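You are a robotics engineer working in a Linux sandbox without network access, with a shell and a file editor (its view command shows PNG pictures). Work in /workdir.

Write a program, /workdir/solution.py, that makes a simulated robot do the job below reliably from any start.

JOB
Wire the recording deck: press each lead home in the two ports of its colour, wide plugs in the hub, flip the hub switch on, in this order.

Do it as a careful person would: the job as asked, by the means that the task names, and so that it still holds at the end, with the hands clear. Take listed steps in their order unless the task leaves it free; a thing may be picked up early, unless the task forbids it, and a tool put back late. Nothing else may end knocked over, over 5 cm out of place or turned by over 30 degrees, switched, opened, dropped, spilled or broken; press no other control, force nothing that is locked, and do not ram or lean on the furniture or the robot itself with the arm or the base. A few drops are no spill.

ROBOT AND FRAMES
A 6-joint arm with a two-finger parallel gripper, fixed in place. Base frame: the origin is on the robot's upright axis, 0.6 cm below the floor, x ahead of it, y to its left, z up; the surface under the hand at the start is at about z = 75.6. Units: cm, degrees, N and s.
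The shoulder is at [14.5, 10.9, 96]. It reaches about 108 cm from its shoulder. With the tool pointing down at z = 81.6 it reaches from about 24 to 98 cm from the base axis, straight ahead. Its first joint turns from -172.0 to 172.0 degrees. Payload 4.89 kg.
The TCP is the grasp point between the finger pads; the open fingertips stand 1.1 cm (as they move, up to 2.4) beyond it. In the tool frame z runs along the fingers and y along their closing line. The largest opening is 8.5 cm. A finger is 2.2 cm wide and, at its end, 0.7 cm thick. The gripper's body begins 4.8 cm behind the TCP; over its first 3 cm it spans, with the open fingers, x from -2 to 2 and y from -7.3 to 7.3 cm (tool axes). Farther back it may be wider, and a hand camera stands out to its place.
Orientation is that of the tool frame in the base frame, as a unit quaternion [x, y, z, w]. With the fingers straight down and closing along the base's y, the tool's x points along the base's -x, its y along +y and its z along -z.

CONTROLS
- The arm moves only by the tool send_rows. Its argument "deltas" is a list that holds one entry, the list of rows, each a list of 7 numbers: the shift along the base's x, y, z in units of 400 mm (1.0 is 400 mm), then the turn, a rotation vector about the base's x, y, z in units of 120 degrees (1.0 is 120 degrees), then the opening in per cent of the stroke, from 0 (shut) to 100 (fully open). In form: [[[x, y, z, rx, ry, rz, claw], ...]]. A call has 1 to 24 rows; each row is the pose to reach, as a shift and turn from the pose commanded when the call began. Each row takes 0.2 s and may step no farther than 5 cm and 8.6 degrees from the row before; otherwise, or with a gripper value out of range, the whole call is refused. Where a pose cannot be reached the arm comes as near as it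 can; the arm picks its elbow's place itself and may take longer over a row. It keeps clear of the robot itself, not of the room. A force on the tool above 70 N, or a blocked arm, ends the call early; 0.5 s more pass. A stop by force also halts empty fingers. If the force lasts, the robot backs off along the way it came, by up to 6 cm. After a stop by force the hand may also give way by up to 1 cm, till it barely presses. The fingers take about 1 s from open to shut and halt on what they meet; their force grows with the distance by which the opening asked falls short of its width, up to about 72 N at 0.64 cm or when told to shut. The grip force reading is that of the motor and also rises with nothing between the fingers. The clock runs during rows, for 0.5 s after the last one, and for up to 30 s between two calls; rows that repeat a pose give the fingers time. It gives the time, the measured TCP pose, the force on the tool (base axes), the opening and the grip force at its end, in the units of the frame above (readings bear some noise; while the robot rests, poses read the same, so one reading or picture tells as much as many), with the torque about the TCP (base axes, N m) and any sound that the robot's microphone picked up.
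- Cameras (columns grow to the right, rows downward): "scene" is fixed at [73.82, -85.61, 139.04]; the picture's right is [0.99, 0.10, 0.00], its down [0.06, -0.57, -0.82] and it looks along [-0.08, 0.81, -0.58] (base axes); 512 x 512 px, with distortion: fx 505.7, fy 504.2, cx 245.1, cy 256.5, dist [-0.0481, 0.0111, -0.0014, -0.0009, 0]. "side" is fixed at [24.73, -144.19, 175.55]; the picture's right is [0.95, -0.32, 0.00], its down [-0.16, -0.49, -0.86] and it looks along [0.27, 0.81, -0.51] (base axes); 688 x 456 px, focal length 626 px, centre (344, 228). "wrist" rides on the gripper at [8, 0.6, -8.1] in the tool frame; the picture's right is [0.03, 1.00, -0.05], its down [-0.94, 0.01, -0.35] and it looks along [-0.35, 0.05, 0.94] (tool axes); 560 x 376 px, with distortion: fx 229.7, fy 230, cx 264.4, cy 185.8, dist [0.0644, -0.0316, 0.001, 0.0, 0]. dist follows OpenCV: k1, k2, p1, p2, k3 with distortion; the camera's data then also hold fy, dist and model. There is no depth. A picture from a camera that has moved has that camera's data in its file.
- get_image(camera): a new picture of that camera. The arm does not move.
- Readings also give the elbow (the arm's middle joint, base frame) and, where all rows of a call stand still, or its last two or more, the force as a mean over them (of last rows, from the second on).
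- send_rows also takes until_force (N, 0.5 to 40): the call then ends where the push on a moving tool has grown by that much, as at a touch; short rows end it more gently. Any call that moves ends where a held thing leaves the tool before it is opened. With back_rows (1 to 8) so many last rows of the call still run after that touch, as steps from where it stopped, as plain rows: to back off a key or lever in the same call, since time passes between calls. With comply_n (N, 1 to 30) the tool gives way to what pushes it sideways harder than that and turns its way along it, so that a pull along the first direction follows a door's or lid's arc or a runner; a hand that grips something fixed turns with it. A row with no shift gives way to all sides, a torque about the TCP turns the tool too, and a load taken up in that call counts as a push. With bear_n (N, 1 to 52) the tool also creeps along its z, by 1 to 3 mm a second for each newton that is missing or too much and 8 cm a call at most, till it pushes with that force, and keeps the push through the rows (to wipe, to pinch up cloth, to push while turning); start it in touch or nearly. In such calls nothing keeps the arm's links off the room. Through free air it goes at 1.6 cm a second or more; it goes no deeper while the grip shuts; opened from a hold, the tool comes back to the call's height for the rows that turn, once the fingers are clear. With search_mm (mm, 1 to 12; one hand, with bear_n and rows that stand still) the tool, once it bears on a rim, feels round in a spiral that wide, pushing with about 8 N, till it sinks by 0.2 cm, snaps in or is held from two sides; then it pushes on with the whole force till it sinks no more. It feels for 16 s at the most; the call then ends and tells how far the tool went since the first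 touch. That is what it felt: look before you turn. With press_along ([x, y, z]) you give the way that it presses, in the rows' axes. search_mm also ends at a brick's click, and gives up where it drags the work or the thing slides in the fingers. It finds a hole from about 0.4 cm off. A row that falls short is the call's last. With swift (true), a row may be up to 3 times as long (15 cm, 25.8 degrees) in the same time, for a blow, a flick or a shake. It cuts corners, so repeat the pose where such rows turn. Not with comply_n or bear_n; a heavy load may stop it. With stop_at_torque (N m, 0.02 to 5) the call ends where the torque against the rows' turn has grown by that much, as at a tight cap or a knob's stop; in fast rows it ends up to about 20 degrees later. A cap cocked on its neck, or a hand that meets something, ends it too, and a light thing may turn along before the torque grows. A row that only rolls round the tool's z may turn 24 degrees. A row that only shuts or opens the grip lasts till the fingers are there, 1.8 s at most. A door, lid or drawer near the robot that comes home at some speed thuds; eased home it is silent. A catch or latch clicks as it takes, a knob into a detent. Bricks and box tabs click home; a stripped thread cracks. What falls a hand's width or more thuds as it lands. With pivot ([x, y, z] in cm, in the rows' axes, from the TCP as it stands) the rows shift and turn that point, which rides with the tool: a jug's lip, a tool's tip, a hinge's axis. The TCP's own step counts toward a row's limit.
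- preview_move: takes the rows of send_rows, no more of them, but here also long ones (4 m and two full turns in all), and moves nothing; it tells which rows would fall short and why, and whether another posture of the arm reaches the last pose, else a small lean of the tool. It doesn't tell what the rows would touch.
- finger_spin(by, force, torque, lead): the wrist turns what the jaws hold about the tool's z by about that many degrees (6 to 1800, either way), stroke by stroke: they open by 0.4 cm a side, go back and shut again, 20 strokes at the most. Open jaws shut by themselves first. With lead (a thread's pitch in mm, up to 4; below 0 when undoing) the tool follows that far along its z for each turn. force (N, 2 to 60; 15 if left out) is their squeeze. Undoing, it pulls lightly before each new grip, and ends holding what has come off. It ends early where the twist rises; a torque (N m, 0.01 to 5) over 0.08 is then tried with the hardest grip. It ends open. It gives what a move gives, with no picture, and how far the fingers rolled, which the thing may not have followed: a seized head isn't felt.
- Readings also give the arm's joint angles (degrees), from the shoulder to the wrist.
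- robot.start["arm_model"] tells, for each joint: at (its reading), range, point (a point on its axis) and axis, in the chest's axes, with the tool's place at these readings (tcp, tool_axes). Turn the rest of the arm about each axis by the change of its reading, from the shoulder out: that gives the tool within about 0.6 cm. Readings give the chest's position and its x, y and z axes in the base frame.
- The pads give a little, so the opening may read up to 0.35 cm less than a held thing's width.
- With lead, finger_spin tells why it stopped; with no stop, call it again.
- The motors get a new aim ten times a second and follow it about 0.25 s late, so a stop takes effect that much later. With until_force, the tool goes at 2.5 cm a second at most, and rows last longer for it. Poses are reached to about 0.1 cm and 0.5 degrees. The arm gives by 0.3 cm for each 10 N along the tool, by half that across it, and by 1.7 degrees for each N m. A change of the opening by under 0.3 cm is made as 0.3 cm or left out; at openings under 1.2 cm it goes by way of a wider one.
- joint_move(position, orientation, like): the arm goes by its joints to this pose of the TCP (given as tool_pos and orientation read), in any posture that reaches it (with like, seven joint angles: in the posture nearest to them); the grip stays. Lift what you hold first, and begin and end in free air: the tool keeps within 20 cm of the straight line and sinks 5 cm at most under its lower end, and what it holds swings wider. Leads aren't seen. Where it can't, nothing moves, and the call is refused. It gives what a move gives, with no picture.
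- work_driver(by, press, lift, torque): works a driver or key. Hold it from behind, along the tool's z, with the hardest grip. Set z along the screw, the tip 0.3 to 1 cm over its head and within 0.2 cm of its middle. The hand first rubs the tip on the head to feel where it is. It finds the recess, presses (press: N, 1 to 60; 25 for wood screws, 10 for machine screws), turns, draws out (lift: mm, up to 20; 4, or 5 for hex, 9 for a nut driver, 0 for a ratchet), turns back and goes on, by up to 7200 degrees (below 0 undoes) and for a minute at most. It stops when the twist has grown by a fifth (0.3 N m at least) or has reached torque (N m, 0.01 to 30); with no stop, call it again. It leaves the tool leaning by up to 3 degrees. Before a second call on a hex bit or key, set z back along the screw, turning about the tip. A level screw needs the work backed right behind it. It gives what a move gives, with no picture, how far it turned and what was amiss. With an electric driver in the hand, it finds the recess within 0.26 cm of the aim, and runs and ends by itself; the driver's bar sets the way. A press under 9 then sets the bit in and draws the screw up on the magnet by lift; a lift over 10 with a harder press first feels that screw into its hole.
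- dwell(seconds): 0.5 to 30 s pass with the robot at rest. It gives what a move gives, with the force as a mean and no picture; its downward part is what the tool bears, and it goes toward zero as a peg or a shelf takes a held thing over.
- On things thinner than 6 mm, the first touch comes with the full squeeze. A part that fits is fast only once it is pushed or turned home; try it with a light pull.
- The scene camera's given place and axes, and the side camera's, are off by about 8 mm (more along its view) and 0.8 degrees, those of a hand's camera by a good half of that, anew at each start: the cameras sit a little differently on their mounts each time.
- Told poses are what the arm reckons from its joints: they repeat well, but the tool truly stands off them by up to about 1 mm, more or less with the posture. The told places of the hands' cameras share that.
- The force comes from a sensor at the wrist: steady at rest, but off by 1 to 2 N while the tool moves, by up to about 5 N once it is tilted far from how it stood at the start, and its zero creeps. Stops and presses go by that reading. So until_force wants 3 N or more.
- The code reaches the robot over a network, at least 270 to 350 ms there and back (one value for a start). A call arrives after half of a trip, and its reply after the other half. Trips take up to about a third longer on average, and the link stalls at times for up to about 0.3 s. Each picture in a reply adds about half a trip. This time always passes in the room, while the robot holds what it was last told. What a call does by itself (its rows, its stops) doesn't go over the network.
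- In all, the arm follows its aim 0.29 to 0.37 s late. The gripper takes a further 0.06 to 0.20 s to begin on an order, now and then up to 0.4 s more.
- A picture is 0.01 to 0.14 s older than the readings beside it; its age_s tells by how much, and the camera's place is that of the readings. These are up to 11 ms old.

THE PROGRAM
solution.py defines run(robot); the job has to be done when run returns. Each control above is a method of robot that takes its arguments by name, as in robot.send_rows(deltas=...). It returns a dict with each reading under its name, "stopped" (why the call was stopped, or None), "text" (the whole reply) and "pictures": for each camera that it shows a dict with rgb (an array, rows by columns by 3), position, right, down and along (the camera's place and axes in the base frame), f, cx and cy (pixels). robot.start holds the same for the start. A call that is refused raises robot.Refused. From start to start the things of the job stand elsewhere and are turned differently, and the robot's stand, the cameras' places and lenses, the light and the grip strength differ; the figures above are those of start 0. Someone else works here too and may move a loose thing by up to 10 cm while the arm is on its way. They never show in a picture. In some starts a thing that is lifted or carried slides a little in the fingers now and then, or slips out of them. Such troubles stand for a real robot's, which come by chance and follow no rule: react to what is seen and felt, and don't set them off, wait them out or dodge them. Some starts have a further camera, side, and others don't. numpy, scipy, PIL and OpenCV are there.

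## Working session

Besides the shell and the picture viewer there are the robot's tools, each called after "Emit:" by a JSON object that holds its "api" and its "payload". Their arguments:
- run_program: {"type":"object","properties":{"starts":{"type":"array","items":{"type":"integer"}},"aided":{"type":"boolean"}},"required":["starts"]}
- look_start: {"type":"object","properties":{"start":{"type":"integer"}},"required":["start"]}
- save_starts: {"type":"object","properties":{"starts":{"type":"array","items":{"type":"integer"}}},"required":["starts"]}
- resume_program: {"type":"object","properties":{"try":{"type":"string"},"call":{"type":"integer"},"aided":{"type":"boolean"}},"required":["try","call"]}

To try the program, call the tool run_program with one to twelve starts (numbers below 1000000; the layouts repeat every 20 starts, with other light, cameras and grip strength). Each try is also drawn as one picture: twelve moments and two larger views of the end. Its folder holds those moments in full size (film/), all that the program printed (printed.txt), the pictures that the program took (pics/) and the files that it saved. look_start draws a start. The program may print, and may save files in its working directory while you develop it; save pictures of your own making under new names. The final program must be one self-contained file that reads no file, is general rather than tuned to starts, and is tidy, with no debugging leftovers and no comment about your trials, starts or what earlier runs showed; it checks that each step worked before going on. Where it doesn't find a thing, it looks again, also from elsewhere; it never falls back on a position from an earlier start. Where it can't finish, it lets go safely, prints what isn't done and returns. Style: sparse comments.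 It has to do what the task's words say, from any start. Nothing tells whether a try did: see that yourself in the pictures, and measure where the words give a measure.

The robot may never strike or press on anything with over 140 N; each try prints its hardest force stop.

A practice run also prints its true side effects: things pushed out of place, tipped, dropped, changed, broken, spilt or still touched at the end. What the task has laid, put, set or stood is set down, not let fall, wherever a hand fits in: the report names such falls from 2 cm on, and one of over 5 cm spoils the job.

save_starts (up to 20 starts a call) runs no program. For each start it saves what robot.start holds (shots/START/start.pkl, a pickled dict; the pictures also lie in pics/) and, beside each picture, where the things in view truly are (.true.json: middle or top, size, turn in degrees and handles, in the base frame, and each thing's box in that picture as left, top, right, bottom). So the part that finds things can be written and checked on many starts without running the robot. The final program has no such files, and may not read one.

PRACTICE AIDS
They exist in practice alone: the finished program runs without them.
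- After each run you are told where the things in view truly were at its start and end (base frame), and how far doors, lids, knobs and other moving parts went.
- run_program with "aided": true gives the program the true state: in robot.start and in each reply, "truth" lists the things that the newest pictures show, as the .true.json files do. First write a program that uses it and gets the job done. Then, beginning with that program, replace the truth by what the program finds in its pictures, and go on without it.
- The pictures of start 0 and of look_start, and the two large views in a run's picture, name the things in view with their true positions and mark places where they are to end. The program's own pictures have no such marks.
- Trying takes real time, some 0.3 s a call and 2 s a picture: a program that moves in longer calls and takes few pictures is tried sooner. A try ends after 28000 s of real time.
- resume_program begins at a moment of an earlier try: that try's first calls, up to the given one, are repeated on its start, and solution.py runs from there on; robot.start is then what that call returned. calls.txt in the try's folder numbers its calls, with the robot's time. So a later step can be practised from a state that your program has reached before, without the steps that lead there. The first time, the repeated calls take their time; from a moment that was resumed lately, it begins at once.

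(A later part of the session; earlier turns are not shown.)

```bash
cd /workdir && cat src/g_job.py
```

```text
CARRY_Z = 4.4
CARRY_X = -8.0
CLEAR_Z = 6.0
TRAVEL_Z = 10.5
HANGING_Z = 29.0
TURNING_Y = 19.0
PROBE_FORCE, PRESS_FORCE = 8.0, 26.0
WALL_ROLL = 5.0
SLIDER_TOP = 7.0
ROUNDS = 60
MISREADINGS = (LookupError, ValueError, cv2.error)
# Stations for looking: the camera's place and the tool's lean.
OVERVIEW = [(-17, y, 22, -21) if k % 2 else (-14, y, 21, 0) for k, y in enumerate(np.linspace(-28, 24, 7))]
WIDE_SEARCH = [(-23, y, 24, -21) for y in (24, 8, -9, -26, -38)] + [(-10, y, 22, 0) for y in (-36, -19, -2, 15)]
LAYING_X = -4.5
# For laying a loop down: the share of the way back, and the height of the fingertips.
LAYING_PATH = [(0, HANGING_Z - SHUT_REACH), (0, 22), (0.14, 20.5), (0.37, 18), (0.65, 14), (0.88, 7), (0.96, 4)]
# Thrusts at a port, from where it begins to resist: the start, the aim and the place of rest.
THRUSTS = [(0, 1.4, 0.8), (-2.3, 2.0, 1.05), (-3.1, 2.4, 1.25), (-4.1, 2.9, 1.45)]
NEAREST_WRIST, HAND_LENGTH = 32.0, 26.6
GLANCES = ((0, 0, 0), (0, -8, -6), (-6, 6, -3), (6, 0, 4))


def mask_fixtures(view, deck):
    """Leaves in the view's free area only what may show loose leads."""
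    mask = np.zeros(view.clear.shape, np.uint8)
    solids = [lattice((0.05, 7), (y, y + 4), (0, 7)).reshape(-1, 3) for y in range(-32, 32, 4)]
    solids += [seat(port)(part) for port in deck.seated for part in plug_parts(port.kind, 0.15)[:2]]
    for corners in solids:
        if ((corners - view.pose.p) @ view.pose.R[:, 2]).min() > 1:
            paint(view, corners, mask)
    view.free = view.clear * (1 - mask)
    return view


def best_fit(plug, views, spread, changes):
    """The best of several fits that begin at these changes of the plug's pose."""
    fits = [fit_plug(plug._replace(pose=plug.pose * change), views, plug.pose, spread) for change in changes]
    fits = [fit._replace(score=fit.score * coverage(fit, views, body_points(fit.kind)) ** 0.5) for fit in fits]
    return max(fits, key=lambda fit: fit.score - 0.15 * np.linalg.norm(fit.pose.p - plug.pose.p))


class Hand:
    """The moves that the job is made of."""

    def __init__(self, arm, deck):
        self.arm, self.deck = arm, deck
        self.plugs_hold = True

    def route(self, goal, **options):
        """Goes to the goal, by way of the deck's middle where the hand would sweep the wall."""
        here = self.arm.pose
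        turn = heading(goal) - heading(here)
        if abs(turn) < 150 and all(self.deck.fits(pose, 2, WALL_Y + 0.5) for pose in between(here, goal, 2, 8)):
            return self.arm.move(goal, **options)
        first, last = (pose.shifted(y=min(TURNING_Y - pose.p[1], 0)) for pose in (here, goal))
        halfway = Pose((first.p + last.p) / 2, attitude(heading(here) + turn / 2))
        return self.arm.move(first, halfway, last, goal, **options)

    def rise(self):
        """Takes the empty hand up, opening on the way, and sheds cords that cling in or round the fingers."""
        arm, here = self.arm, self.arm.pose
        if not self.deck.fits(here, arm.gap, WALL_Y - 0.5):
            here = Pose(here.p, rot("x", WALL_ROLL) @ here.R)
        for gap in (None, 3, 6) if here.p[2] < TRAVEL_Z - 1 else ():
            if gap:
                arm.move(here.shifted(z=0.5), step=0.5, rest=4, gap=gap, until_force=6)
            clear = here.shifted(z=max(CLEAR_Z - here.p[2], 0))
            if not (arm.move(clear, step=1, rest=0, until_force=8)
                    or arm.move(here.shifted(z=TRAVEL_Z - here.p[2]), step=1, rest=0, until_force=8,
                                gap=max(arm.gap, 4.5 * self.deck.fits(clear, 4.5, WALL_Y + 0.5)))):
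                if np.linalg.norm(arm.force[:2]) > 2.5:
                    note('   hooked', arm.force) #DEV
                    arm.move(arm.pose.shifted(z=12), step=1, gap=1.3, until_force=12)
                break
            note('   rise stopped', self.arm.force, extra(self.arm.reply)) #DEV

    def look_from(self, stations):
        self.rise()
        if abs(stations[0][1] - self.arm.pose.p[1]) > abs(stations[-1][1] - self.arm.pose.p[1]):
            stations = stations[::-1]
        views = []
        for *place, lean in stations:
            self.route(Pose(place, attitude(0, lean)) * Pose(-self.arm.mount.p), step=4.9, rest=2, gap=STROKE)
            views.append(self.arm.look())
        return views

    def descend(self, tool, gap, leeway, landing=None, to_touch=False):
        """Brings the open fingers down round something; False if they land too high."""
        arm = self.arm
        if landing:
            if not self.descend(landing, 0, 0.3):
                return False
            stopped = arm.move(tool.shifted(z=landing.p[2] - tool.p[2]), step=0.3, until_force=6)
            arm.move(gap=gap, rest=4)
        else:
            self.route(tool.shifted(z=5.5), gap=gap, rest=0 if arm.gap < gap + 3.5 else 3)
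            stopped = arm.move(tool.shifted(z=1.2), step=0.5, rest=0, until_force=6)
        if not (stopped or arm.move(tool, step=0.25, until_force=5)) and to_touch:
            arm.move(tool.shifted(z=-0.35), step=0.1, until_force=3)
        note('   landed', arm.pose.p - tool.p, extra(arm.reply)) #DEV
        return arm.pose.p[2] - tool.p[2] < leeway

    def shut(self):
        """Shuts the fingers, and eases them if they squeeze a cord flat; True if they hold something."""
        arm = self.arm
        arm.move(gap=0, rest=3)
        note('   shut', arm.reply['opening'], arm.reply['gripper_force'], extra(arm.reply)) #DEV
        if arm.reply["opening"] < 0.1:
            arm.move(gap=CORD_GAP, rest=10)
            note('   eased', arm.reply['opening'], arm.reply['gripper_force'], extra(arm.reply)) #DEV
        if not arm.holding:
            self.release()
        return arm.holding

    def carry(self, goal):
        """Takes what is held to the goal, low over the deck; False if it snags or slips out."""
        here = self.arm.pose
        lifted = here.shifted(x=min(CARRY_X + 2 - here.p[0], 0), z=max(goal.p[2] - here.p[2], 0))
        stopped = (self.arm.move(lifted, step=0.5, rest=0, until_force=9)
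                   or self.route(goal, step=2, rest=2, until_force=9))
        note('   carried', self.arm.force, self.arm.reply['opening'], extra(self.arm.reply)) #DEV
        return not stopped

    def release(self):
        self.arm.move(gap=max(self.arm.reply["opening"] + 0.7, 1.3), rest=3)

    def lower(self, height):
        """Sets what is held down on the deck right below and lets go."""
        here = self.arm.pose
        self.arm.move(here.shifted(z=height - here.p[2]), step=0.4, until_force=5)
        self.release()

    def let_go(self):
        if self.arm.holding:
            self.lower(SHUT_REACH + 0.2)
        self.rise()

    def lay_loop(self, lead, place, goal):
        """Lifts a lead by the bend held at this place and lays it at the goal, plugs first.

        A crossed lead is turned round; its bend is then let go tilted, so that the cord isn't wrung."""
        arm, gripped = self.arm, self.arm.pose
        top = gripped.shifted(*(lead.ends.mean(0) - place.p)[:2] / 2, HANGING_Z - gripped.p[2])
        top.p[1] = min(top.p[1], max(gripped.p[1], TURNING_Y))
        if arm.move(top, step=2, rest=0, until_force=7) and np.linalg.norm(arm.force) > 3:
            note('   snagged', arm.pose.p, arm.force, extra(arm.reply)) #DEV
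            arm.move(gripped.shifted(z=2), step=1)
            self.lower(gripped.p[2] + 0.2)
            return
        turned = self.deck.crossed(lead, place)
        note('   up', arm.reply['opening'], arm.force, 'flip', turned, extra(arm.reply)) #DEV
        hold = hand_at((0, 0), 0, heading(place.inv() * gripped) + 180 * turned, 0)
        while goal[1] > 0 and not self.deck.fits(Pose(goal) * hold, PINCH_GAP):
            goal = goal - (0, 0.5, 0)
        room = (np.linalg.norm(arm.frame(goal)[:2]) - NEAREST_WRIST) / HAND_LENGTH
        tilt = rot("y", -turned * np.degrees(np.arcsin(np.clip(room, 0, 0.85))))
        path = [Pose((LAYING_X + share * (goal[0] - LAYING_X), goal[1], z), tilt) * hold for share, z in LAYING_PATH]
        arm.move(top, step=1.5, rest=0)
        self.route(Pose(path[0].p - (4, 0, 0), hold.R), step=2.2, rest=0)
        arm.move(path[0], step=0.8, turn=5, rest=4)
        arm.move(*path[1:], step=1.3, rest=0)
        note('   laid', arm.pose.p - path[-1].p, arm.reply['opening'], arm.reply['joint angles'][3], extra(arm.reply)) #DEV
        if turned:
            self.release()
            arm.move(arm.pose * Pose((0, 0, -4)), Pose(goal + (0, 0, TRAVEL_Z + 2), hold.R), step=1, rest=0)
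        else:
            arm.move(Pose(goal + (0, 0, 1.2)) * hold, step=1.3, rest=0)
            self.lower(SHUT_REACH + 0.2)

    def approach(self, port, hold, search):
        """Brings the held plug before its port; returns the tool's pose for the plug at home, or None."""
        arm, roll = self.arm, 0
        if not self.deck.admits(port, hold, 0.4):
            return None
        for _ in range(3):
            home = seat(port) * Pose(R=rot("x", roll)) * hold.inv()
            before = home.shifted(x=-port.kind.tip - 0.4)
            above = before.shifted(x=-0.3, z=max(arm.pose.p[2] - before.p[2], 0))
            if not arm.move(above, before, step=0.5, until_force=5):
                break
            note('   blocked', arm.pose.p - before.p, arm.force, extra(arm.reply)) #DEV
            roll = by_wall(port) * min(roll + 2 + 8 * abs(before.p[1] - arm.pose.p[1]), 7)
        else:
            return None
        if search:
            arm.move(rest=3, bear_n=9, search_mm=6, press_along=arm.frame.R[:, 0].tolist())
            arm.aim = arm.measured()
            note('   search', arm.pose.p - home.p, arm.force, arm.reply['opening'], extra(arm.reply, 100)) #DEV
            home = home.shifted(0, *(arm.pose.p - home.p)[1:])
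        return home

    def push(self, home, tip):
        """Feels the tip in until the port resists, then thrusts until the plug snaps home or is blocked.

        Where the light deck gives way instead of the port, a short run-up lets its inertia hold it."""
        arm, latched, thrusts = self.arm, self.arm.latched, list(THRUSTS)
        depth = max(arm.pose.p[0] - home.p[0] + 0.1, 0.15 - tip)
        limit = 0.9
        while thrusts and depth < limit and arm.latched <= latched:
            stopped = arm.move(home.shifted(x=depth), step=0.2, rest=2)
            (reached, *aside), force = arm.pose.p - home.p, -arm.force[0]
            note(f'      {depth:.2f}', arm.pose.p - home.p, arm.force, arm.reply['opening'], extra(arm.reply)) #DEV
            on_rim = force > PROBE_FORCE and reached < max(0.22 - tip, -0.85)
            if stopped or on_rim or force > PRESS_FORCE or arm.latched > latched:
                break
            if force > 4 and reached > -0.58:
                start, aim, depth = max(reached - force / 30, -0.72) + np.array(thrusts.pop(0))
                if start < reached - 1:
                    home = home.shifted(0, *aside)
                arm.move(home.shifted(x=start), step=0.7, rest=2)
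                arm.send([home.shifted(x=x) for x in (aim, depth, depth)], swift=bool(aim - start > 4.9))
                note(f'      jab {start:.2f}', arm.pose.p - home.p, arm.force, extra(arm.reply)) #DEV
                limit = depth + 1.5
            else:
                depth += 0.3

    def draw_back(self, port, home):
        """Takes the deck back to its first place by the held, seated plug, unless plugs have proved too loose for that."""
        arm, latched = self.arm, self.arm.latched
        first = home.shifted(x=(arm.frame.inv() * self.deck.first_frame)((0, port.y, 0))[0])
        if self.plugs_hold and abs(arm.pose.p[0] - first.p[0]) > 1:
            arm.move(arm.pose)
            arm.move(first, step=0.3, until_force=12)
            note('   drawn', first.p - home.p, arm.pose.p - home.p, arm.force, extra(arm.reply)) #DEV
            if arm.latched < latched:
                self.plugs_hold = False
                arm.move(arm.pose.shifted(x=4), step=0.2, until_force=3)
                self.push(arm.pose.shifted(x=0.5), port.kind.tip)

    def resists(self):
        """Pulls lightly at the held plug; if it is fast, the hand returns."""
        arm, here = self.arm, self.arm.pose
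        arm.move(here)
        stopped = arm.move(here.shifted(x=-1.8), step=0.25, rest=2, until_force=7)
        note('   pulled', arm.pose.p - here.p, arm.force, extra(arm.reply)) #DEV
        fast = arm.holding and (stopped or arm.force[0] > 3.5)
        if fast:
            arm.move(here, step=0.25)
        return fast

    def leave(self, port):
        """Lets go of a plug that stays in its port."""
        self.deck.seated.add(port)
        self.arm.move(self.arm.pose)
        self.release()


class Job(Hand):
    """Looks the deck over, does one step, and so on, until every plug is seen in its port."""

    def __init__(self, arm, deck):
        super().__init__(arm, deck)
        self.setbacks, self.fumbles, self.shifts, self.levels = (Counter() for _ in range(4))
        self.tried, self.laid = [], set()
        self.views, self.tops, self.plugs, self.leads = [], {}, [], []

    def overview(self):
        """Looks the deck over, and keeps the frame on it if it has slid."""
        arm, deck = self.arm, self.deck
        places = lattice(0, [port.y for port in deck.ports], PORT_Z)
        for glance in (None, *GLANCES, None):
            views = self.look_from(OVERVIEW)
            shift, agreeing = deck_shift(views, places)
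            if agreeing >= 4:
                deck.frame = arm.frame = arm.frame * shift
                if agreeing >= 9 or abs(shift(places) - places).max() < 0.3:
                    return [read_colours(arm.place(view)) for view in views]
            elif glance:
                rough = sight_deck(arm, glance)
                deck.frame = arm.frame = rough.shifted(z=arm.frame.p[2] - rough.p[2])
        raise LookupError("the deck is out of sight")

    def plug_at(self, port, views):
        """The plug that the views show in this port, or None."""
        body = body_points(port.kind)
        views = sorted(views, key=lambda v: abs(v.pose.p[1] - port.y) - 30 * seen(v, seat(port)(body)).mean())[:3]
        plug = best_fit(Plug(port.colour, port.kind, seat(port), 0), views, (0.6, 0.08, 0.05, 2, 2, 2),
                        [Pose((x, 0, 0)) for x in (0, -0.5, -1)])
        shown = [coverage(plug, [view], body) for view in views]
        note(f'   seat {port.colour} {port.y:.1f}', plug.pose.p - seat(port).p, round(plug.score, 2), np.array(shown)) if abs(plug.pose.p[0] + 1.35) > 0.14 or plug.score < 0.35 or max(shown) < 0.8 or min(shown) < 0.45 else 0 #DEV
        return plug if np.mean(shown) > (0.2 if self.arm.latched >= len(self.deck.seated) else 0.5) else None

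    def check_seats(self, views):
        """Forgets plugs that have left their ports, and sees to one that has come loose; True if there is none."""
        arm = self.arm
        depths = {port: plug.pose.p[0] - seat(port).p[0] for port in self.deck.seated if (plug := self.plug_at(port, views))}
< truncated lines 290-319 >
... in self.plugs if other is not plug]
        return plan_grasp(seen_as or plug, port, others, [*close, *self.views], self.deck, self.tried)

    def options(self, lead):
        """The lead's loose plugs, each with a cost, its port and its grasp, the best first."""
        ports = sorted((port for port in self.deck.vacant if port.colour == lead.colour), key=lambda p: p.y)
        options, crossing = [], 0.9 if self.deck.crossed(lead) else 4
        for plug in sorted(lead.plugs, key=lambda plug: plug.pose.p[1]):
            port = next(port for port in ports if port.kind == plug.kind)
            ports.remove(port)
            grasp = self.grasp_for(plug, port)
            cost = grasp.cost + 0.01 * abs(plug.pose.p[1] - port.y) + 0.5 * self.setbacks[port]
            if not grasp.firm:
                cost += 0.5 * free_spots(plug.colour, plug.pose.p, self.leads, self.tops, self.deck)[1][0]
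            for mate in (other for other in lead.plugs if other is not plug):
                before, after = plug.pose.p[1] - mate.pose.p[1], port.y - mate.pose.p[1]
                cost += grasp.firm * (3 * ramp(abs(after), 3.5, 1.5) + (before * after < 0) * crossing
                                      + 0.08 * max(abs(after) - 18, 0))
            note(f'   {plug.kind.name}', plug.pose.p, f'{plug.pose.yaw:.0f} score {plug.score:.2f} grasp {grasp.cost:.1f} cost {cost:.1f}') #DEV
            if grasp.cost < 6:
                options.append((cost, plug, port, grasp))
        return sorted(options, key=lambda option: option[0])

    def pick(self, plug, port, grasp):
        """Looks again from close by and grips the plug; returns it with the grasp used, or None."""
        arm = self.arm
        self.route(grasp.tool.shifted(z=TRAVEL_Z - grasp.tool.p[2]), gap=4.5, rest=0)
        arm.move(grasp.tool.shifted(z=5.5), step=2, rest=2)
        close = mask_fixtures(read_colours(arm.look()), self.deck)
        again = best_fit(plug, [close], (0.4, 0.4, 0.03, 1, 1, 12), [Pose()])
        note('   close', (plug.pose.inv() * again.pose).p, round(again.pose.yaw - plug.pose.yaw), round(again.score, 2)) #DEV
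        if again.score < 0.2:
            return None
        grasp = self.grasp_for(plug, port, [close], again)
        if not grasp.tool:
            return None
        show_grasp(self, again, grasp, close) #DEV
        leeway = 0.45 if grasp.on_body else 0.25
        if self.descend(grasp.tool, grasp.gap + 0.05, leeway, grasp.landing, not grasp.on_body) and self.shut():
            return again, grasp
        return None

    def lay_aside(self, plug, gripped):
        """Lays the plug down in a free place, pointing at the ports as far as the wrist allows."""
        hold = plug.pose.inv() * gripped
        level = plug.pose.p[2] - on_ground(plug.pose.p)[2]
        spots = free_spots(plug.colour, plug.pose.p, self.leads, self.tops, self.deck)[0]
        for spot, share in product(spots, (1, 0.7, 0.4, 0)):
            turn = -share * plug.pose.yaw
            tool = Pose((*spot[:2], level), rot("z", turn) @ plug.pose.R) * hold
            if abs(heading(gripped) + turn) < 175 and self.deck.fits(tool, 2.4):
                note('   aside', spot[:2], share) #DEV
                self.carry(tool.shifted(z=CARRY_Z - 1))
                break
        self.lower(gripped.p[2] + 0.05)

    def held(self, plug, hold):
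        """The plug's pose in the tool frame, corrected if a new picture shows that it has slid."""
        view = read_colours(self.arm.look())
        plug = plug._replace(pose=self.arm.pose * hold)
        kept = best_fit(plug, [view], (0.08, 0.05, 0.03, 1, 1.5, 2), [Pose()])
        slid = best_fit(plug, [view], (0.3, 0.05, 0.05, 1, 1.5 if plug.colour == "white" else 3, 2),
                        [Pose((x, 0, 0)) for x in (0, -0.6, 0.6)])
        fit = slid if slid.score > max(kept.score + 0.05, 0.4) else kept
        show_held(self, kept, hold, slid, view) #DEV
        return centred(fit.pose, self.arm.pose)

    def wire(self, plug, port, grasp):
        """One go at a plug: it ends in its port or on the deck. True if that was the plan."""
        arm = self.arm
        picked = self.pick(plug, port, grasp)
        if not picked:
            return False
        (plug, grasp), gripped = picked, arm.pose
        askew = abs(arm.reply["opening"] - 2 * plug.kind.half_width) > min(0.06 + 0.015 * self.setbacks[port], 0.15)
        if grasp.landing:
            way = -(plug.kind.tip + 2.8) * direction(plug.pose.yaw)
            arm.move(gripped.shifted(*way, 0.2), step=0.4, rest=0, until_force=6)
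        if askew or not grasp.firm:
            self.lay_aside(plug, gripped)
            return not grasp.firm
        hold = centred(plug.pose, gripped)
        waiting = Pose((CARRY_X, min(port.y, 25), CARRY_Z)) * hold.inv()
        if not self.carry(waiting) or arm.reply["opening"] < 0.8:
            self.lower(gripped.p[2])
            return False
        for search in (False, True):
            hold, latched = self.held(plug, hold), arm.latched
            if home := self.approach(port, hold, search):
                if arm.latched <= latched:
                    self.push(home, port.kind.tip)
                if arm.latched > latched:
                    self.draw_back(port, home)
                deck_gave = arm.pose.p[0] > home.p[0] + 1
                if arm.latched > latched or self.resists():
                    self.leave(port)
                    return True
            arm.move(arm.pose.shifted(x=-1), waiting, step=1, rest=2)
            if not arm.holding or (home and deck_gave):
                break
        self.lay_aside(plug, gripped)
        return False

    def pinch(self, lead, wish):
        """Grips the cord near where the wish costs least; returns that place, or None."""
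        x, y, _ = lead.cord[wish(lead.cord).argmin()]
        close = read_colours(self.look_from([(min(x, -11), min(y, 24), 19, -18)])[0])
        cost, place, tool, gap = plan_pinch(lead, wish, close, self.deck, self.tried)
        note(f'   pinch {cost:.1f}', np.array([x, y]), *((place.p, round(place.yaw), round(heading(tool))) if tool else ())) #DEV
        if cost > 4:
            return None
        show_pinch(tool, close, gap) #DEV
        self.tried.append(tool)
        return place if self.descend(tool, gap, 0.5, to_touch=True) and self.shut() else None

    def relocate(self, lead, middle, leeway):
        """Moves a whole lead, by the bend of its loop, to about this y."""
        reach = distance_to(lead.ends, lead.cord)
        bend = reach[reach < LOOP_LENGTH + 3].max()
        goal = loop_place(lead.colour, middle, leeway, self.tops)
        note(f'  -> move {lead.colour}', goal[:2]) #DEV
        self.shifts[lead.colour] += 1
        self.fumbles[lead.colour] = 0
        self.laid.add(lead.colour)
        place = self.pinch(lead, lambda points: 0.6 * abs(distance_to(lead.ends, points) - bend))
        if place:
            self.lay_loop(lead, place, goal)
        return bool(place)

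    def tug(self, lead):
        """Draws an end that can't be made out or reached into the open, by its cord."""
        note(f'  -> tug {lead.colour}') #DEV
        self.laid.discard(lead.colour)
        place = self.pinch(lead, lambda points: 0.2 * abs(distance_to(lead.ends, points) - 6))
        if place:
            gripped = self.arm.pose
            end = lead.ends[distance_to(place.p[None], lead.ends).argmin()]
            for spot in free_spots(lead.colour, end, self.leads, self.tops, self.deck)[0]:
                tool = gripped.shifted(*(spot - end)[:2])
                if self.deck.fits(tool, PINCH_GAP):
                    self.carry(tool.shifted(z=CARRY_Z))
                    break
            self.lower(gripped.p[2] + 0.05)
        return bool(place)

    def advance(self, lead, piled):
        """Does the next step toward wiring this lead; True if it went as planned."""
        options, span = self.options(lead), self.deck.span(lead.colour)
        if not self.deck.begun(lead.colour) and self.shifts[lead.colour] < 4 + self.setbacks[lead.colour] / 2:
            easy, hidden = sum(grasp.cost < 1 for *_, grasp in options) == 2, len(lead.plugs) < 2
            if hidden and lead.colour in self.laid:
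                return self.tug(lead)
            awkward = hidden or self.deck.crossed(lead) or self.fumbles[lead.colour] > 1
            if remote(lead.lane, span) > 0.75 or awkward or (piled and not easy and self.deck.open(span)):
                near_end = span[abs(span - lead.lane.mean()).argmin()]
                return self.relocate(lead, span.mean() if self.deck.open(span) else near_end, 8)
        if not options:
            return self.tug(lead)
        _, plug, port, grasp = options[0]
        note(f'  -> {plug.kind.name} {plug.colour} to {port.y:.1f}') #DEV
        if self.wire(plug, port, grasp):
            return True
        self.setbacks[port] += 1
        self.fumbles[port.colour] += 1
        self.tried.append(grasp.tool)
        return False

    def step(self):
        leads = self.leads
        levels = np.array([self.levels[lead.colour] for lead in leads])
        efforts = np.array([1 + 0.5 * self.shifts[lead.colour] + (lead.cord[:, 1].max() > 28) for lead in leads])
        lead, berth = plan_work(leads, levels, efforts, self.deck)
        if berth is None:
            done = self.advance(lead, any(touch(lead, other) > 0.5 for other in leads if other is not lead))
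        else:
            done = self.relocate(lead, berth, 2.5)
        if done:
            self.levels[lead.colour] = max(self.levels.values(), default=0) + 1
        else:
            note('   FAILED') #DEV
            self.setbacks[lead.colour] += 1

    def work(self):
        """Looks the deck over and does one step; True once there is nothing left to wire."""
        views = self.overview()
        note(f'round {len(_D.get("frames", ()))} call {ncalls()} t {self.arm.reply["time"]:.0f} seated {len(self.deck.seated)} latched {self.arm.latched} slid {self.deck.slid:.1f}') #DEV
        keep_state(self) #DEV
        if not self.check_seats(views):
            return False
        in_sight = self.read_leads(views)
        show_round(self, views, self.plugs) #DEV
        if self.deck.slid > 2.5 + 0.15 * self.shifts["deck"]:
            self.shifts["deck"] += 1
            self.draw_back()
            return False
        if not self.deck.vacant:
            return True
        if not in_sight:
            self.read_leads(views + [read_colours(view) for view in self.look_from(WIDE_SEARCH)])
        if not self.leads:
            raise LookupError("no loose lead is in sight")
        self.step()
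        return False

    def wire_all(self):
        mishaps = 0
        for _ in range(ROUNDS):
            if _ > DEV_ROUNDS: return False #DEV
            try:
                if self.work():
                    return True
            except (*MISREADINGS, self.arm.robot.Refused):
                note(_tb.format_exc()) #DEV
                mishaps += 1
                if mishaps > 3:
                    raise
                self.let_go()
        return False

    def find_slider(self):
        """The middle of the red slider on top of the hub, or None."""
        cells = lattice(np.arange(1, 6.5, CELL), np.arange(-HUB_HALF, HUB_HALF, CELL), SLIDER_TOP - 0.2)
        views = []
        for stations in ([(-2, y, 23, -10) for y in (0, -12)], [(-6, y, 26, 0) for y in (-6, 6)]):
            views += [read_colours(view) for view in self.look_from(stations)]
            blobs, count = ndimage.label(hull(views, cells, lambda v: v.member["red"]) > 0.5)
            sizes = np.bincount(blobs.ravel())[1:]
            if count and sizes.max() > 50:
                note('  slider', cells[blobs == sizes.argmax() + 1].mean(0), sizes) #DEV
                return cells[blobs == sizes.argmax() + 1].mean(0)
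        return None

    def switch_on(self):
        arm = self.arm
        first = slider = self.find_slider()
        for force in (12, 25, 40):
            if slider is None:
                break
            beside = Pose((slider[0], slider[1] + 2.2, SLIDER_TOP - 1.2 + SHUT_REACH), attitude())
            arm.move(beside.shifted(z=4), gap=0, rest=5)
            arm.move(beside, step=0.5, until_force=5)
            arm.move(beside.shifted(y=first[1] - slider[1] - 5.5), step=0.2, until_force=force)
            note('  pushed', arm.pose.p - beside.p, arm.force, extra(arm.reply)) #DEV
            arm.move(arm.pose.shifted(y=0.6))
            slider = self.find_slider()
            if slider is not None and first[1] - slider[1] > 2:
                return True
        return False


def read_ports(arm):
    """Surveys the deck from close by; its ports, or None unless all twelve are made out."""
    places, views = survey(arm)
    if len(places) != PORT_COUNT:
        return None
    middle = Pose((0, places[3:9, 1].mean(), 0))
    arm.frame = arm.frame * middle
    views = [read_colours(arm.place(view)) for view in views]
    arm.cast = colour_cast(views)
    places = middle.inv()(places)
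    outer = abs(places[:, 1]) > HUB_HALF
    if outer.sum() != len(LEADS):
        return None
    ports = [Port(colour, LEADS[colour][end], y) for end, group in enumerate((places[~outer], places[outer]))
             for colour, y in zip(label_colours(views, group), group[:, 1])]
    return sorted(ports, key=lambda port: port.y) if len(ports) == PORT_COUNT else None


def sight_deck(arm, glance):
    """A rough frame for the deck, as seen from high above."""
    arm.move(arm.frame.inv() * arm.home * Pose(glance), rest=2, gap=STROKE)
    return find_deck([arm.picture("scene"), arm.picture("wrist")])


def locate(arm):
    """Sets the arm's frame on the deck and returns the deck, looking from elsewhere if need be."""
    for glance in GLANCES:
        arm.frame, arm.mount_fix = sight_deck(arm, glance), Pose()
        if ports := read_ports(arm):
            return Deck(arm.frame, ports)
    return None


def run(robot):
    arm = Arm(robot)
    deck = locate(arm)
    if not deck:
        print("Not done: the ports could not be made out; no lead is wired and the hub is off.")
        return
    job, switched = Job(arm, deck), False
    register(job) #DEV
    try:
        switched = job.wire_all() and job.switch_on()
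        if switched and arm.latched < PORT_COUNT:
            job.wire_all()
    except (*MISREADINGS, robot.Refused) as trouble:
        print("Stopped:", trouble)
        note(_tb.format_exc()) #DEV
    job.let_go()
    for port in deck.vacant:
        print(f"Not done: a {port.kind.name} {port.colour} plug is not in its port.")
    if arm.latched < len(deck.seated):
        print("Not done: a plug has not snapped home.")
    if deck.slid > 5:
        print("Not done: the deck has slid out of its place.")
    if not switched:
        print("Not done: the hub is not switched on.")
```

```bash
cd /workdir && sed -n 285,322p src/g_job.py; cat src/c_arm.py; cat src/dev.py
```

```text
    def check_seats(self, views):
        """Forgets plugs that have left their ports, and sees to one that has come loose; True if there is none."""
        arm = self.arm
        depths = {port: plug.pose.p[0] - seat(port).p[0] for port in self.deck.seated if (plug := self.plug_at(port, views))}
        self.deck.seated = set(depths)
        arm.latched = latched = min(arm.latched, len(depths))
        loose = [port for port in depths if latched < len(depths) and depths[port] < -0.1 - 0.2 * self.shifts[port]]
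        if not loose:
            return True
        port = min(loose, key=depths.get)
        self.shifts[port] += 1
        note(f'  -> again {port.colour} {port.y:.1f}', round(depths[port], 2)) #DEV
        home = seat(port) * Pose(R=rot("x", WALL_ROLL * by_wall(port))) * hand_at((-0.45, 0), -0.45, 0, 8)
        if self.descend(home.shifted(x=depths[port]), 2 * port.kind.half_width + 0.8, 0.3) and self.shut():
            if not self.resists():
                self.push(home, port.kind.tip)
            if arm.latched > latched or self.resists():
                self.leave(port)
            else:
                self.carry(Pose((CARRY_X, min(port.y, 25), home.p[2]), home.R))
                self.lower(SHUT_REACH + 0.2)
        return False

    def read_leads(self, views):
        """Finds the leads that aren't wired yet; True if all of them are in sight."""
        self.views = [mask_fixtures(view, self.deck) for view in views]
        self.tops = top_maps(self.views)
        self.plugs = find_plugs(self.views, self.tops, self.deck.vacant)
        colours = sorted({port.colour for port in self.deck.vacant})
        self.leads = [lead for c in colours if (lead := find_lead(c, self.tops, self.plugs))]
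        return len(self.leads) == len(colours)

    def grasp_for(self, plug, port, close=(), seen_as=None):
        others = [other for other in self.plugs if other is not plug]
        return plan_grasp(seen_as or plug, port, others, [*close, *self.views], self.deck, self.tried)

    def options(self, lead):


TOOL_DOWN = np.diag([-1.0, 1.0, -1.0])
STROKE = 8.52
CORD_GAP = 0.18


def attitude(yaw=0.0, lean=0.0, roll=0.0):
    """Tool axes; with a lean the fingers point toward the ports and the hand stays back."""
    return rot("z", yaw) @ rot("x", roll) @ rot("y", -lean) @ TOOL_DOWN


class Arm:
    """The robot's controls, with all poses in one working frame."""

    def __init__(self, robot):
        self.robot = robot
        self.frame = Pose()
        self.reply = robot.start
        self.aim = self.home = self.measured()
        self.gap = robot.start["opening"]
        self.told_mount = self.aim.inv() * View(robot.start["pictures"]["wrist"]).told
        self.mount_fix = Pose()
        self.cast = 0
        self.latched = 0

    def measured(self):
        return Pose(self.reply["tool_pos"], Rotation.from_quat(self.reply["orientation"]).as_matrix())

    @property
    def pose(self):
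        return self.frame.inv() * self.measured()

    @property
    def force(self):
        return np.asarray(self.reply.get("mean force", self.reply["force"])) @ self.frame.R

    @property
    def mount(self):
        return self.told_mount * self.mount_fix

    @property
    def holding(self):
        return self.gap <= CORD_GAP and self.reply["opening"] > 0.02 and self.reply["gripper_force"] > 2

    def listen(self, reply):
        """Counts the plugs that are fast: each snaps as it goes home and pops as it comes loose."""
        sounds = str(reply.get("heard"))
        self.latched += sounds.count("snap") - sounds.count("pop")
        return reply

    def send(self, poses, **options):
        """Runs through the poses, a row each; tells whether the call was stopped."""
        poses = [self.frame * pose for pose in poses]
        for first in range(0, len(poses), 24):
            part = poses[first:first + 24]
            rows = [[*(pose.p - self.aim.p) / 40,
                     *Rotation.from_matrix(pose.R @ self.aim.R.T).as_rotvec(degrees=True) / 120,
                     np.clip(100 * self.gap / STROKE, 0, 100)] for pose in part]
            self.reply = self.listen(self.robot.send_rows(deltas=[np.array(rows).tolist()], **options))
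            self.aim = part[-1]
            if self.reply["stopped"]:
                self.aim = self.measured()
                return True
        return False

    def move(self, *goals, step=4.0, turn=8.0, rest=1, gap=None, **options):
        """Goes through the goals; a stop for a lost load is passed over while the fingers still hold it."""
        if gap is not None:
            self.gap = gap
        here, poses = self.frame.inv() * self.aim, []
        for goal in goals:
            poses += between(here, goal, step, turn)
            here = goal
        stopped = self.send(poses + [here] * rest, **options)
        if stopped and poses and self.holding and "left the tool" in self.reply["stopped"]:
            done = np.argmin([np.linalg.norm(p.p - self.pose.p) + np.linalg.norm(p.R - self.pose.R) for p in poses])
            return self.move(*poses[done + 1:], step=1.01 * step, turn=1.01 * turn, rest=max(rest, 1), **options)
        return stopped

    def picture(self, camera):
        return View(self.listen(self.robot.get_image(camera=camera))["pictures"][camera])

    def look(self):
        self.aim = self.measured()
        view = self.picture("wrist")
        view.gap = self.reply["opening"]
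        return self.place(view)

    def place(self, view):
        view.pose = self.frame.inv() * view.told * self.mount_fix
        view.cast = self.cast
        mask_fingers(view, view.pose * self.mount.inv(), view.gap)
        return view


import pickle as _pk, traceback as _tb
from PIL import Image as _Im
np.set_printoptions(precision=2, suppress=True, linewidth=200)
DEV_ROUNDS = 34
_D = {'notes': None, 'job': None, 'robot': None, 'save': True}
def note(*a):
    if _D['notes'] is None: _D['notes'] = open('notes.txt', 'w')
    print(*a, file=_D['notes'], flush=True)
class Logger:
    def __init__(s, robot):
        s._r = robot; s.start = robot.start; s.Refused = robot.Refused; s.log = [('start', {}, robot.start)]; s.truth = []
    def __getattr__(s, name):
        def call(**kw):
            r = getattr(s._r, name)(**kw)
            q = dict(r)
            if r.get('pictures'):
                q['pictures'] = {c: {**p, 'rgb': cv2.imencode('.png', np.asarray(p['rgb'], np.uint8))[1]} for c, p in r['pictures'].items()}
                s.truth = r.get('truth', [])
            else: q.pop('truth', None)
            s.log.append((name, kw, q))
            return r
        return call
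def ncalls(): return len(_D['robot'].log) - 1
def register(job):
    _D['job'] = job; a = job.arm
    note('frame', a.frame.p, round(a.frame.yaw, 1), a.mount.p, ' '.join(f'{p.colour[0]}{p.y:.2f}' for p in job.deck.ports))
def extra(r, n=60):
    return [l[:n] for l in r['text'].split('\n') if not l.startswith(('chest', 'elbow', 'joint', 'time', 'tool_pos', 'orient', 'force', 'mean f', 'wrist_t', 'opening', 'gripper_f'))] or ''
def leverage(arm):
    e = arm.pose((-1.1, 0, 2.41)); F = np.array(arm.reply['force']) @ arm.frame.R
    return f"P {-(np.array(arm.reply['wrist_torque']) @ arm.frame.R * 100 + np.cross(arm.pose.p - e, F))[1] / 2.8:.0f}"
def tell(self, port, s):
    arm = self.arm; t = ''
    if not _D['robot'].truth: return
    for q in arm.listen(arm.robot.get_image(camera='wrist'))['truth']:
        P = arm.frame.inv()(q['centre'])
        if q['name'] == f'{port.kind.name} {port.colour} plug' and abs(P[1] - port.y) < 2.5 and P[0] > -3.5:
            t = f"plug {P - (0, port.y, 0)} yaw {(q['yaw'] - arm.frame.yaw) % 180 - 90:.0f} tilt {q['tilt'] - 90}"
    note('     @' + s, arm.pose((-1.1, 0, 2.41)) - (0, port.y, 0), t)
def _true(plug):
    F = _D['job'].arm.frame
    T = [(F.inv() * Pose(t['centre'], rot('z', t['yaw'] + 90)) * Pose((2.1 - t['size'][2] / 2, 0, 0)), t['tilt']) for t in _D['robot'].truth if t['name'] == f'{plug.kind.name} {plug.colour} plug']
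    if not T: return ''
    P, tilt = min(T, key=lambda t: np.linalg.norm(t[0].p - plug.pose.p))
    return f'true {plug.pose.inv()(P.p)} {wrap(P.yaw - plug.pose.yaw):.0f} tilt {tilt}'
def _draw(v, plugs, s):
    im = cv2.resize(np.clip(v.balanced * 70, 0, 255).astype(np.uint8), None, fx=s, fy=s, interpolation=cv2.INTER_CUBIC)
    for p in plugs:
        for q in (v.project(p.pose(silhouette(p, v)[0])) + .5) * s - .5: cv2.circle(im, tuple(np.round(q).astype(int).tolist()), 0, (255, 0, 255), -1)
    return im
def _crop(im, q, name):
    if _D['save']: _Im.fromarray(cv2.getRectSubPix(im, (300, 300), (float(q[0]), float(q[1])))).save(f'd{ncalls():04d}_{name}.jpg', quality=90)
def show_grasp(job, plug, g, v):
    t = flat(plug.pose).inv() * g.tool
    note('   grasp', f'cost {g.cost:.2f} firm {g.firm} body {g.on_body} gap {g.gap:.2f}' + (f' PART {(g.landing.p - g.tool.p).round(1)}' if g.landing else ''), t((0, 0, SHUT_REACH)), f'skew {heading(t):.0f} lean {np.degrees(np.arcsin(-g.tool.R[2, 0])):.0f} z {plug.pose.p[2]:.2f}', _true(plug))
    im = _draw(v, [plug], 2)
    for s in (1, -1):
        c = g.tool([(x, s * (g.gap / 2 + y), SHUT_REACH) for x, y in ((-1.1, 0), (1.1, 0), (1.1, .72), (-1.1, .72))])
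        cv2.polylines(im, [np.round(v.project(c) * 2).astype(np.int32)], True, (0, 255, 255))
    _crop(im, v.project(plug.pose((-1, 0, 0))) * 2, 'grasp')
def show_pinch(tool, v, gap):
    im = _draw(v, [], 2)
    for s in (1, -1):
        c = tool([(x, s * (gap / 2 + y), SHUT_REACH) for x, y in ((-1.1, 0), (1.1, 0), (1.1, .72), (-1.1, .72))])
        cv2.polylines(im, [np.round(v.project(c) * 2).astype(np.int32)], True, (0, 255, 255))
    _crop(im, v.project(tool((0, 0, SHUT_REACH))) * 2, 'grasp')
def keep_state(job):
    a, d = job.arm, job.deck
    _D.setdefault('frames', []).append((ncalls(), a.frame.p, a.frame.R, [k for k, p in enumerate(d.ports) if p in d.seated]))
    _D.setdefault('levels', {})[ncalls()] = dict(job.levels), dict(job.shifts)
    if _D['save']: _pk.dump({'fix': (a.mount_fix.p, a.mount_fix.R), 'told': (a.told_mount.p, a.told_mount.R), 'ports': [(p.colour, p.y) for p in d.ports], 'frames': _D['frames'], 'levels': _D['levels']}, open('cal.pkl', 'wb'))
def show_held(job, plug, hold, fit, v):
    d = (job.arm.pose * hold).inv() * fit.pose
    note('   held', d.p, f'pitch {Rotation.from_matrix(d.R).as_rotvec(degrees=True)[1]:.1f} score {fit.score:.2f} kept {plug.score:.2f}', _true(fit))
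    _crop(_draw(v, [fit], 3), v.project(fit.pose.p) * 3, 'held')
def show_round(job, views, plugs):
    cells = lattice(np.arange(-31, 3, .1), np.arange(-44, 36, .1), 0.5); tot = 0; wt = 1e-12
    for v in views:
        px = v.project(cells); s = cells - v.pose.p; w = (sample(v.clear, px) > .99) * (s[..., 2] ** 2 / (s ** 2).sum(-1)) ** 25
        tot = tot + sample(v.balanced, px) * w[..., None]; wt = wt + w[..., None]
    im = np.clip(tot / wt * 70, 0, 255).astype(np.uint8)
    for p in plugs:
        c = p.pose([(x * 1.3, y * p.kind.half_width, 0) for x, y in ((-1, -1), (1, -1), (1.8, 0), (1, 1), (-1, 1))])
        cv2.polylines(im, [np.round((c[:, 1::-1] + (44, 31)) * 10).astype(np.int32)], True, (255, 0, 255))
    cv2.putText(im, f'call {ncalls()}', (5, 15), 0, .5, (255, 255, 255))
    if _D['save']: _Im.fromarray(im).save(f'd{ncalls():04d}_round.jpg', quality=90)
_run = run
def run(robot):
    _D['robot'] = robot = Logger(robot)
    try: _run(robot)
    except Exception: note(_tb.format_exc()); print('EXC')
    finally:
        if _D['save']: _pk.dump(robot.log, open('log.pkl', 'wb'))
```

```bash
cd /workdir && sed -n 135,290p src_031/g_job.py; cat src/x15.py; cat src/x16.py; cat mkres.py; cat th.py
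```

```text
        A crossed lead is turned round; its bend is then let go tilted, so that the cord isn't wrung."""
        arm, gripped = self.arm, self.arm.pose
        top = gripped.shifted(*(lead.ends.mean(0) - place.p)[:2] / 2, HANGING_Z - gripped.p[2])
        top.p[1] = min(top.p[1], max(gripped.p[1], TURNING_Y))
        if arm.move(top, step=2, rest=0, until_force=7) and np.linalg.norm(arm.force) > 3:
            note('   snagged', arm.pose.p, arm.force, extra(arm.reply)) #DEV
            arm.move(gripped.shifted(z=2), step=1)
            self.lower(gripped.p[2] + 0.2)
            return
        turned = self.deck.crossed(lead, place)
        note('   up', arm.reply['opening'], arm.force, 'flip', turned, extra(arm.reply)) #DEV
        hold = hand_at((0, 0), 0, heading(place.inv() * gripped) + 180 * turned, 0)
        while goal[1] > 0 and not self.deck.fits(Pose(goal) * hold, PINCH_GAP):
            goal = goal - (0, 0.5, 0)
        room = (np.linalg.norm(arm.frame(goal)[:2]) - NEAREST_WRIST) / HAND_LENGTH
        tilt = rot("y", -turned * np.degrees(np.arcsin(np.clip(room, 0, 0.85))))
        path = [Pose((LAYING_X + share * (goal[0] - LAYING_X), goal[1], z), tilt) * hold for share, z in LAYING_PATH]
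        arm.move(top, step=1.5, rest=0)
        self.route(Pose(path[0].p - (4, 0, 0), hold.R), step=2.2, rest=0)
        arm.move(path[0], step=0.8, turn=5, rest=4)
        arm.move(*path[1:], step=1.3, rest=0)
        note('   laid', arm.pose.p - path[-1].p, arm.reply['opening'], arm.reply['joint angles'][3], extra(arm.reply)) #DEV
        if turned:
            self.release()
            arm.move(arm.pose * Pose((0, 0, -4)), Pose(goal + (0, 0, TRAVEL_Z + 2), hold.R), step=1, rest=0)
        else:
            arm.move(Pose(goal + (0, 0, 1.2)) * hold, step=1.3, rest=0)
            self.lower(SHUT_REACH + 0.2)

    def push(self, home, tip):
        """Feels the tip in, then pushes once briskly and further by steps; True if the plug has entered.

        It stops where the light deck gives way instead of the port."""
        arm, onset, last = self.arm, None, 0
        depth = max(arm.pose.p[0] - home.p[0] + 0.1, 0.15 - tip)
        for _ in range(14):
            stopped = arm.move(home.shifted(x=depth), step=0.2, rest=2)
            reached, force = arm.pose.p[0] - home.p[0], -arm.force[0]
            note(f'      {depth:.2f}', arm.pose.p - home.p, arm.force, arm.reply['opening'], extra(arm.reply)) #DEV
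            if arm.heard("snap") or force > PRESS_FORCE or reached > 0.7:
                break
            if stopped or (force > PROBE_FORCE and reached < max(0.22 - tip, -0.85)):
                return False
            if onset is None and force > 4 and reached > -0.58:
                onset = max(reached - force / 30, -0.72)
                depth = onset + 0.8
                arm.move(home.shifted(x=onset, z=-0.25), step=0.2, rest=2)
                arm.send([home.shifted(x=x, z=-0.25) for x in (onset + 1.4, depth, depth)])
                note(f'      jab {onset:.2f}', arm.pose.p - home.p, arm.force, extra(arm.reply)) #DEV
                if arm.heard("snap"):
                    break
            elif onset is not None and force > 3:
                if reached > onset + 0.7 and force < last + 3:
                    break
                last = force
            depth += np.clip(0.25 - reached, 0.25, 0.35)
        return True

    def press(self, port, hold, search):
        """Brings the held plug before its port and pushes it in; True if it has entered."""
        arm, roll = self.arm, 0
        if not self.deck.admits(port, hold, 0.4):
            return False
        for _ in range(3):
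            home = seat(port) * Pose(R=rot("x", roll)) * hold.inv()
            before = home.shifted(x=-port.kind.tip - 0.4)
            above = before.shifted(x=-0.3, z=max(arm.pose.p[2] - before.p[2], 0))
            if not arm.move(above, before, step=0.5, until_force=5):
                break
            note('   blocked', arm.pose.p - before.p, arm.force, extra(arm.reply)) #DEV
            roll = by_wall(port) * min(roll + 2 + 8 * abs(before.p[1] - arm.pose.p[1]), 7)
        else:
            return False
        if search:
            arm.move(rest=3, bear_n=9, search_mm=6, press_along=arm.frame.R[:, 0].tolist())
            arm.aim = arm.measured()
            note('   search', arm.pose.p - home.p, arm.force, arm.reply['opening'], extra(arm.reply, 100)) #DEV
            if arm.heard("snap"):
                return True
            home = home.shifted(0, *(arm.pose.p - home.p)[1:])
        return self.push(home, port.kind.tip)

    def lever(self, port, middle):
        """Presses home the held plug, its middle at this place; tells whether it is left in its port.

        The fingers take its rear end, or its sleeve, and tip forward while their ends pin the light
        deck down. If it doesn't snap in, it is pulled at, and laid down if it comes."""
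        arm, latched = self.arm, self.arm.latched
        width, wide = arm.reply["opening"], 2.9 if abs(port.y) < HUB_HALF else 4
        place = Pose((*middle[:2], PORT_Z), rotvec((arm.pose.R[2, 1], 0, 0))) * Pose((0, 0, -PORT_Z))
        edge = Pose((-PAD_HALF, 0, SHUT_REACH))

        def stance(x, z, lean=0.0):
            return place * Pose((x, 0, z), attitude(0, lean)) * edge.inv()

        def tips():
            return place.inv()(arm.pose(edge.p))

        for x, gap, bearing in ((-0.65, width - 0.3, 1.4), (-1.9, SLEEVE_GAP, 2.1), (-0.4, 0, 2.1)):
            aside = -0.6 * by_wall(port)
            arm.move(arm.pose.shifted(y=aside), step=0.2, gap=wide, rest=2)
            tell(self, port, 'open') #DEV
            arm.move(*(stance(x, z).shifted(y=aside) for z in (max(tips()[2], 0.3), 0.1)), step=0.4, turn=4, until_force=8)
            tell(self, port, 'down') #DEV
            arm.move(stance(x, 0), gap=gap, rest=4)
            tell(self, port, f'shut {gap:.2f} {arm.reply["opening"]} {arm.reply["gripper_force"]}') #DEV
            if gap == SLEEVE_GAP:
                arm.move(stance(x, 0.2), stance(x + 1.1, 0.2), step=0.1, until_force=5)
                x = tips()[0] - 0.15
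            elif arm.reply["opening"] < width - 0.08:
                self.release()
                return False
            for lean in range(0, -19, -3):
                arm.move(stance(x + 0.15, 0, lean).shifted(z=-bearing), step=0.3, turn=1.5, rest=2)
                note(f'      lever {lean}', tips(), arm.force, leverage(arm), extra(arm.reply)) #DEV
                if arm.latched > latched:
                    arm.move(arm.pose, gap=width + 0.7, rest=2)
                    arm.move(stance(x - 0.1, 0.4), step=0.4, turn=4, rest=0)
                    return True
                if arm.force[0] < -PRESS_FORCE:
                    break
            tell(self, port, 'end') #DEV
        arm.move(stance(x, 0).shifted(z=-bearing), stance(x, 0.2), step=0.4, turn=3)
        tell(self, port, 'reversed') #DEV
        if arm.move(stance(x - 2.2, 0.2), step=0.15, until_force=7):
            self.release()
            return True
        self.carry(Pose((-11, min(port.y, 25), 0.5), attitude(0, -22)) * edge.inv())
        self.lower(arm.pose.p[2] - 0.4)
        return False


class Job(Hand):
    """Looks the deck over, does one step, and so on, until every plug is seen in its port."""

    def __init__(self, arm, deck):
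        super().__init__(arm, deck)
        self.setbacks, self.fumbles, self.shifts, self.levels = (Counter() for _ in range(4))
        self.tried, self.stuck, self.laid = [], set(), set()
        self.views, self.tops, self.plugs, self.leads = [], {}, [], []

    def overview(self):
        """Looks the deck over, and keeps the frame on it if it has slid."""
        arm, deck = self.arm, self.deck
        places = lattice(0, [port.y for port in deck.ports], PORT_Z)
        for glance in (None, *GLANCES, None):
            views = self.look_from(OVERVIEW)
            shift, agreeing = deck_shift(views, places)
            if agreeing >= 4:
                deck.frame = arm.frame = arm.frame * shift
                if agreeing >= 9 or abs(shift(places) - places).max() < 0.3:
                    return [read_colours(arm.place(view)) for view in views]
            elif glance:
                rough = sight_deck(arm, glance)
                deck.frame = arm.frame = rough.shifted(z=arm.frame.p[2] - rough.p[2])
        raise LookupError("the deck is out of sight")
def _tell(self, port, s):
    arm = self.arm
    r = arm.listen(arm.robot.get_image(camera='wrist')); t = ''; ref = []
    for q in r['truth']:
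        P = arm.frame.inv()(q['centre'])
        if q['name'] == f'{port.kind.name} {port.colour} plug' and abs(P[1] - port.y) < 4:
            t = f"plug {P - (0, port.y, 0)} yaw {(q['yaw'] - arm.frame.yaw) % 180 - 90:.0f} tilt {q['tilt'] - 90}"
        elif 'plug' in q['name'] and port.colour not in q['name'] and abs(P[1] - port.y) < 9: ref.append(P[0])
    print(s, f"t{arm.reply['time'] % 100:.1f}", arm.pose.p - self.home.p, arm.force.round(0), arm.reply['opening'], extra(arm.reply, 28), t, f'ref {np.mean(ref):.2f}')
def push2(self, home, tip):
    arm = self.arm; self.home = home
    port = min(self.deck.ports, key=lambda p: abs(p.y - home.p[1]))
    latched = arm.latched
    def go(x):
        arm.move(home.shifted(x), step=0.15, rest=2)
        d = arm.pose.p - home.p
        return f'{d[0]:.2f}:{-arm.force[0]:.1f}' + str(extra(arm.reply, 20))
    x = -0.9
    for rows in ((-2.0, 1.0, 0.3), (-2.7, 1.3, 0.3), (-3.3, 1.6, 0.4), (-4.5, 2.5, 0.4)):
        out = []
        for x in np.arange(x, x + 6, 0.25):
            out.append(go(x))
            if arm.force[0] < -4.5: break
        zero = arm.pose.p[0] - home.p[0] + 0.5
        print('in', *out); _tell(self, port, f'zero {zero:.2f}')
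        arm.move(home.shifted(zero + rows[0]), step=1, rest=2)
        arm.send([home.shifted(zero + k) for k in (*rows[1:], rows[-1], rows[-1])], **({'swift': True} if rows[1] - rows[0] > 4.95 else {}))
        _tell(self, port, f'jab {rows}')
        x = zero + rows[-1]
        if arm.latched > latched:
            out = []
            for x in np.arange(x, x - 2.5, -0.25):
                out.append(go(x))
                if arm.latched <= latched: break
            print('pull', *out); _tell(self, port, 'pulled')
            if arm.latched > latched: break
    raise LookupError
Hand.push = push2
def experiment(job):
    job.read_leads(job.overview()); job.step()
def experiment(job):
    arm = job.arm; here = arm.pose; ims = []
    def say(s): print(s, arm.reply['opening'], arm.reply['gripper_force'], arm.force.round(1), extra(arm.reply, 50))
    def shot():
        v = arm.look(); q = v.project(arm.pose((0, 0, SHUT_REACH))); ims.append(cv2.getRectSubPix(np.uint8(v.rgb), (200, 200), (float(q[0]), float(q[1]))))
    for gap in (0, 0.12, 0.18, 0.25):
        arm.move(gap=gap, rest=3); say(f'shut {gap}')
        arm.move(rest=3); say('  rest')
        arm.move(here.shifted(z=5), step=1, rest=2); say('  up'); shot()
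        arm.move(here, step=1); arm.move(gap=1.6, rest=3)
    arm.move(here.shifted(z=5), step=1)
    for gap in (0, 0.12, 0.18, 0.25):
        arm.move(gap=gap, rest=3); say(f'empty {gap}')
        arm.move(rest=3); say('  rest')
        if not gap: shot()
        arm.move(gap=1.6, rest=3)
    _Im.fromarray(np.hstack(ims)).save('e.png')
# mkres.py EXPERIMENT|- ROUNDS run:call ...   (resume with call-1)
import sys,pickle,re,subprocess,numpy as np
from tools import log
exp,rounds=sys.argv[1],int(sys.argv[2]); S={}
for spec in sys.argv[3:]:
    run,c=spec.split(':'); c=int(c); C=pickle.load(open(f'runs/{run}/cal.pkl','rb')); L=log(run)
    n,p,R,seated=[f for f in C['frames'] if f[0]==c][0]
    latched=int(re.search(rf'call {c} .*latched (\d+)',open(f'runs/{run}/notes.txt').read())[1])
    S[L[c-1][2]['time']]=dict(at=list(L[c-1][2]['tool_pos']),frame=(p.tolist(),R.tolist()),fix=[a.tolist() for a in C['fix']],told=[a.tolist() for a in C['told']],ports=[(k,float(y)) for k,y in C['ports']],
        seated=seated,latched=latched,levels=[{k:int(v) for k,v in d.items()} for d in C['levels'][c]],home=(list(L[0][2]['tool_pos']),list(L[0][2]['orientation'])))
subprocess.run(['./build.sh','dev'])
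open('solution.py','a').write(f'''
DEV_ROUNDS = {rounds}
_S = {S!r}
def experiment(job):
    if job.wire_all(): print('switch', job.switch_on())
def _run(robot):
    s = _S[min(_S, key=lambda t: abs(t - robot.start['time']) / 20 + np.linalg.norm(np.subtract(_S[t]['at'], robot.start['tool_pos'])))]
    arm = Arm.__new__(Arm); arm.robot = robot; arm.reply = robot.start
    arm.aim = arm.measured(); arm.gap = robot.start['opening']; arm.latched = s['latched']; arm.cast = 0
    arm.home = Pose(s['home'][0], Rotation.from_quat(s['home'][1]).as_matrix())
    arm.frame, arm.mount_fix, arm.told_mount = Pose(*s['frame']), Pose(*s['fix']), Pose(*s['told'])
    ports = [Port(k, LEADS[k][int(abs(y) > HUB_HALF)], y) for k, y in s['ports']]
    job = Job(arm, Deck(arm.frame, ports)); job.deck.seated = {{ports[k] for k in s['seated']}}
    job.levels, job.shifts = map(Counter, s['levels'])
    register(job); experiment(job)
''' + (open(f'src/{exp}.py').read() if exp!='-' else ''))
import sys,glob,re,os
for d in sorted(glob.glob(f'/workdir/runs/{sys.argv[1]}*'),key=lambda d:int(d.split('start')[-1])):
    for r in re.split(r'\nround ',open(d+'/notes.txt').read())[1:]:
        if r.count(' jab ')<int(sys.argv[2]): continue
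        print(d.split('start')[-1],r.split()[2],re.search(r'-> (.*)',r)[1],re.search(r'shut (.*)',r)[1])
        for l in r.split('\n'):
            if re.match(r'      (jab|-?\d)|   (drawn|pulled|held|search|blocked)|  shift',l): print(re.sub(' +',' ',l)[:110])
```

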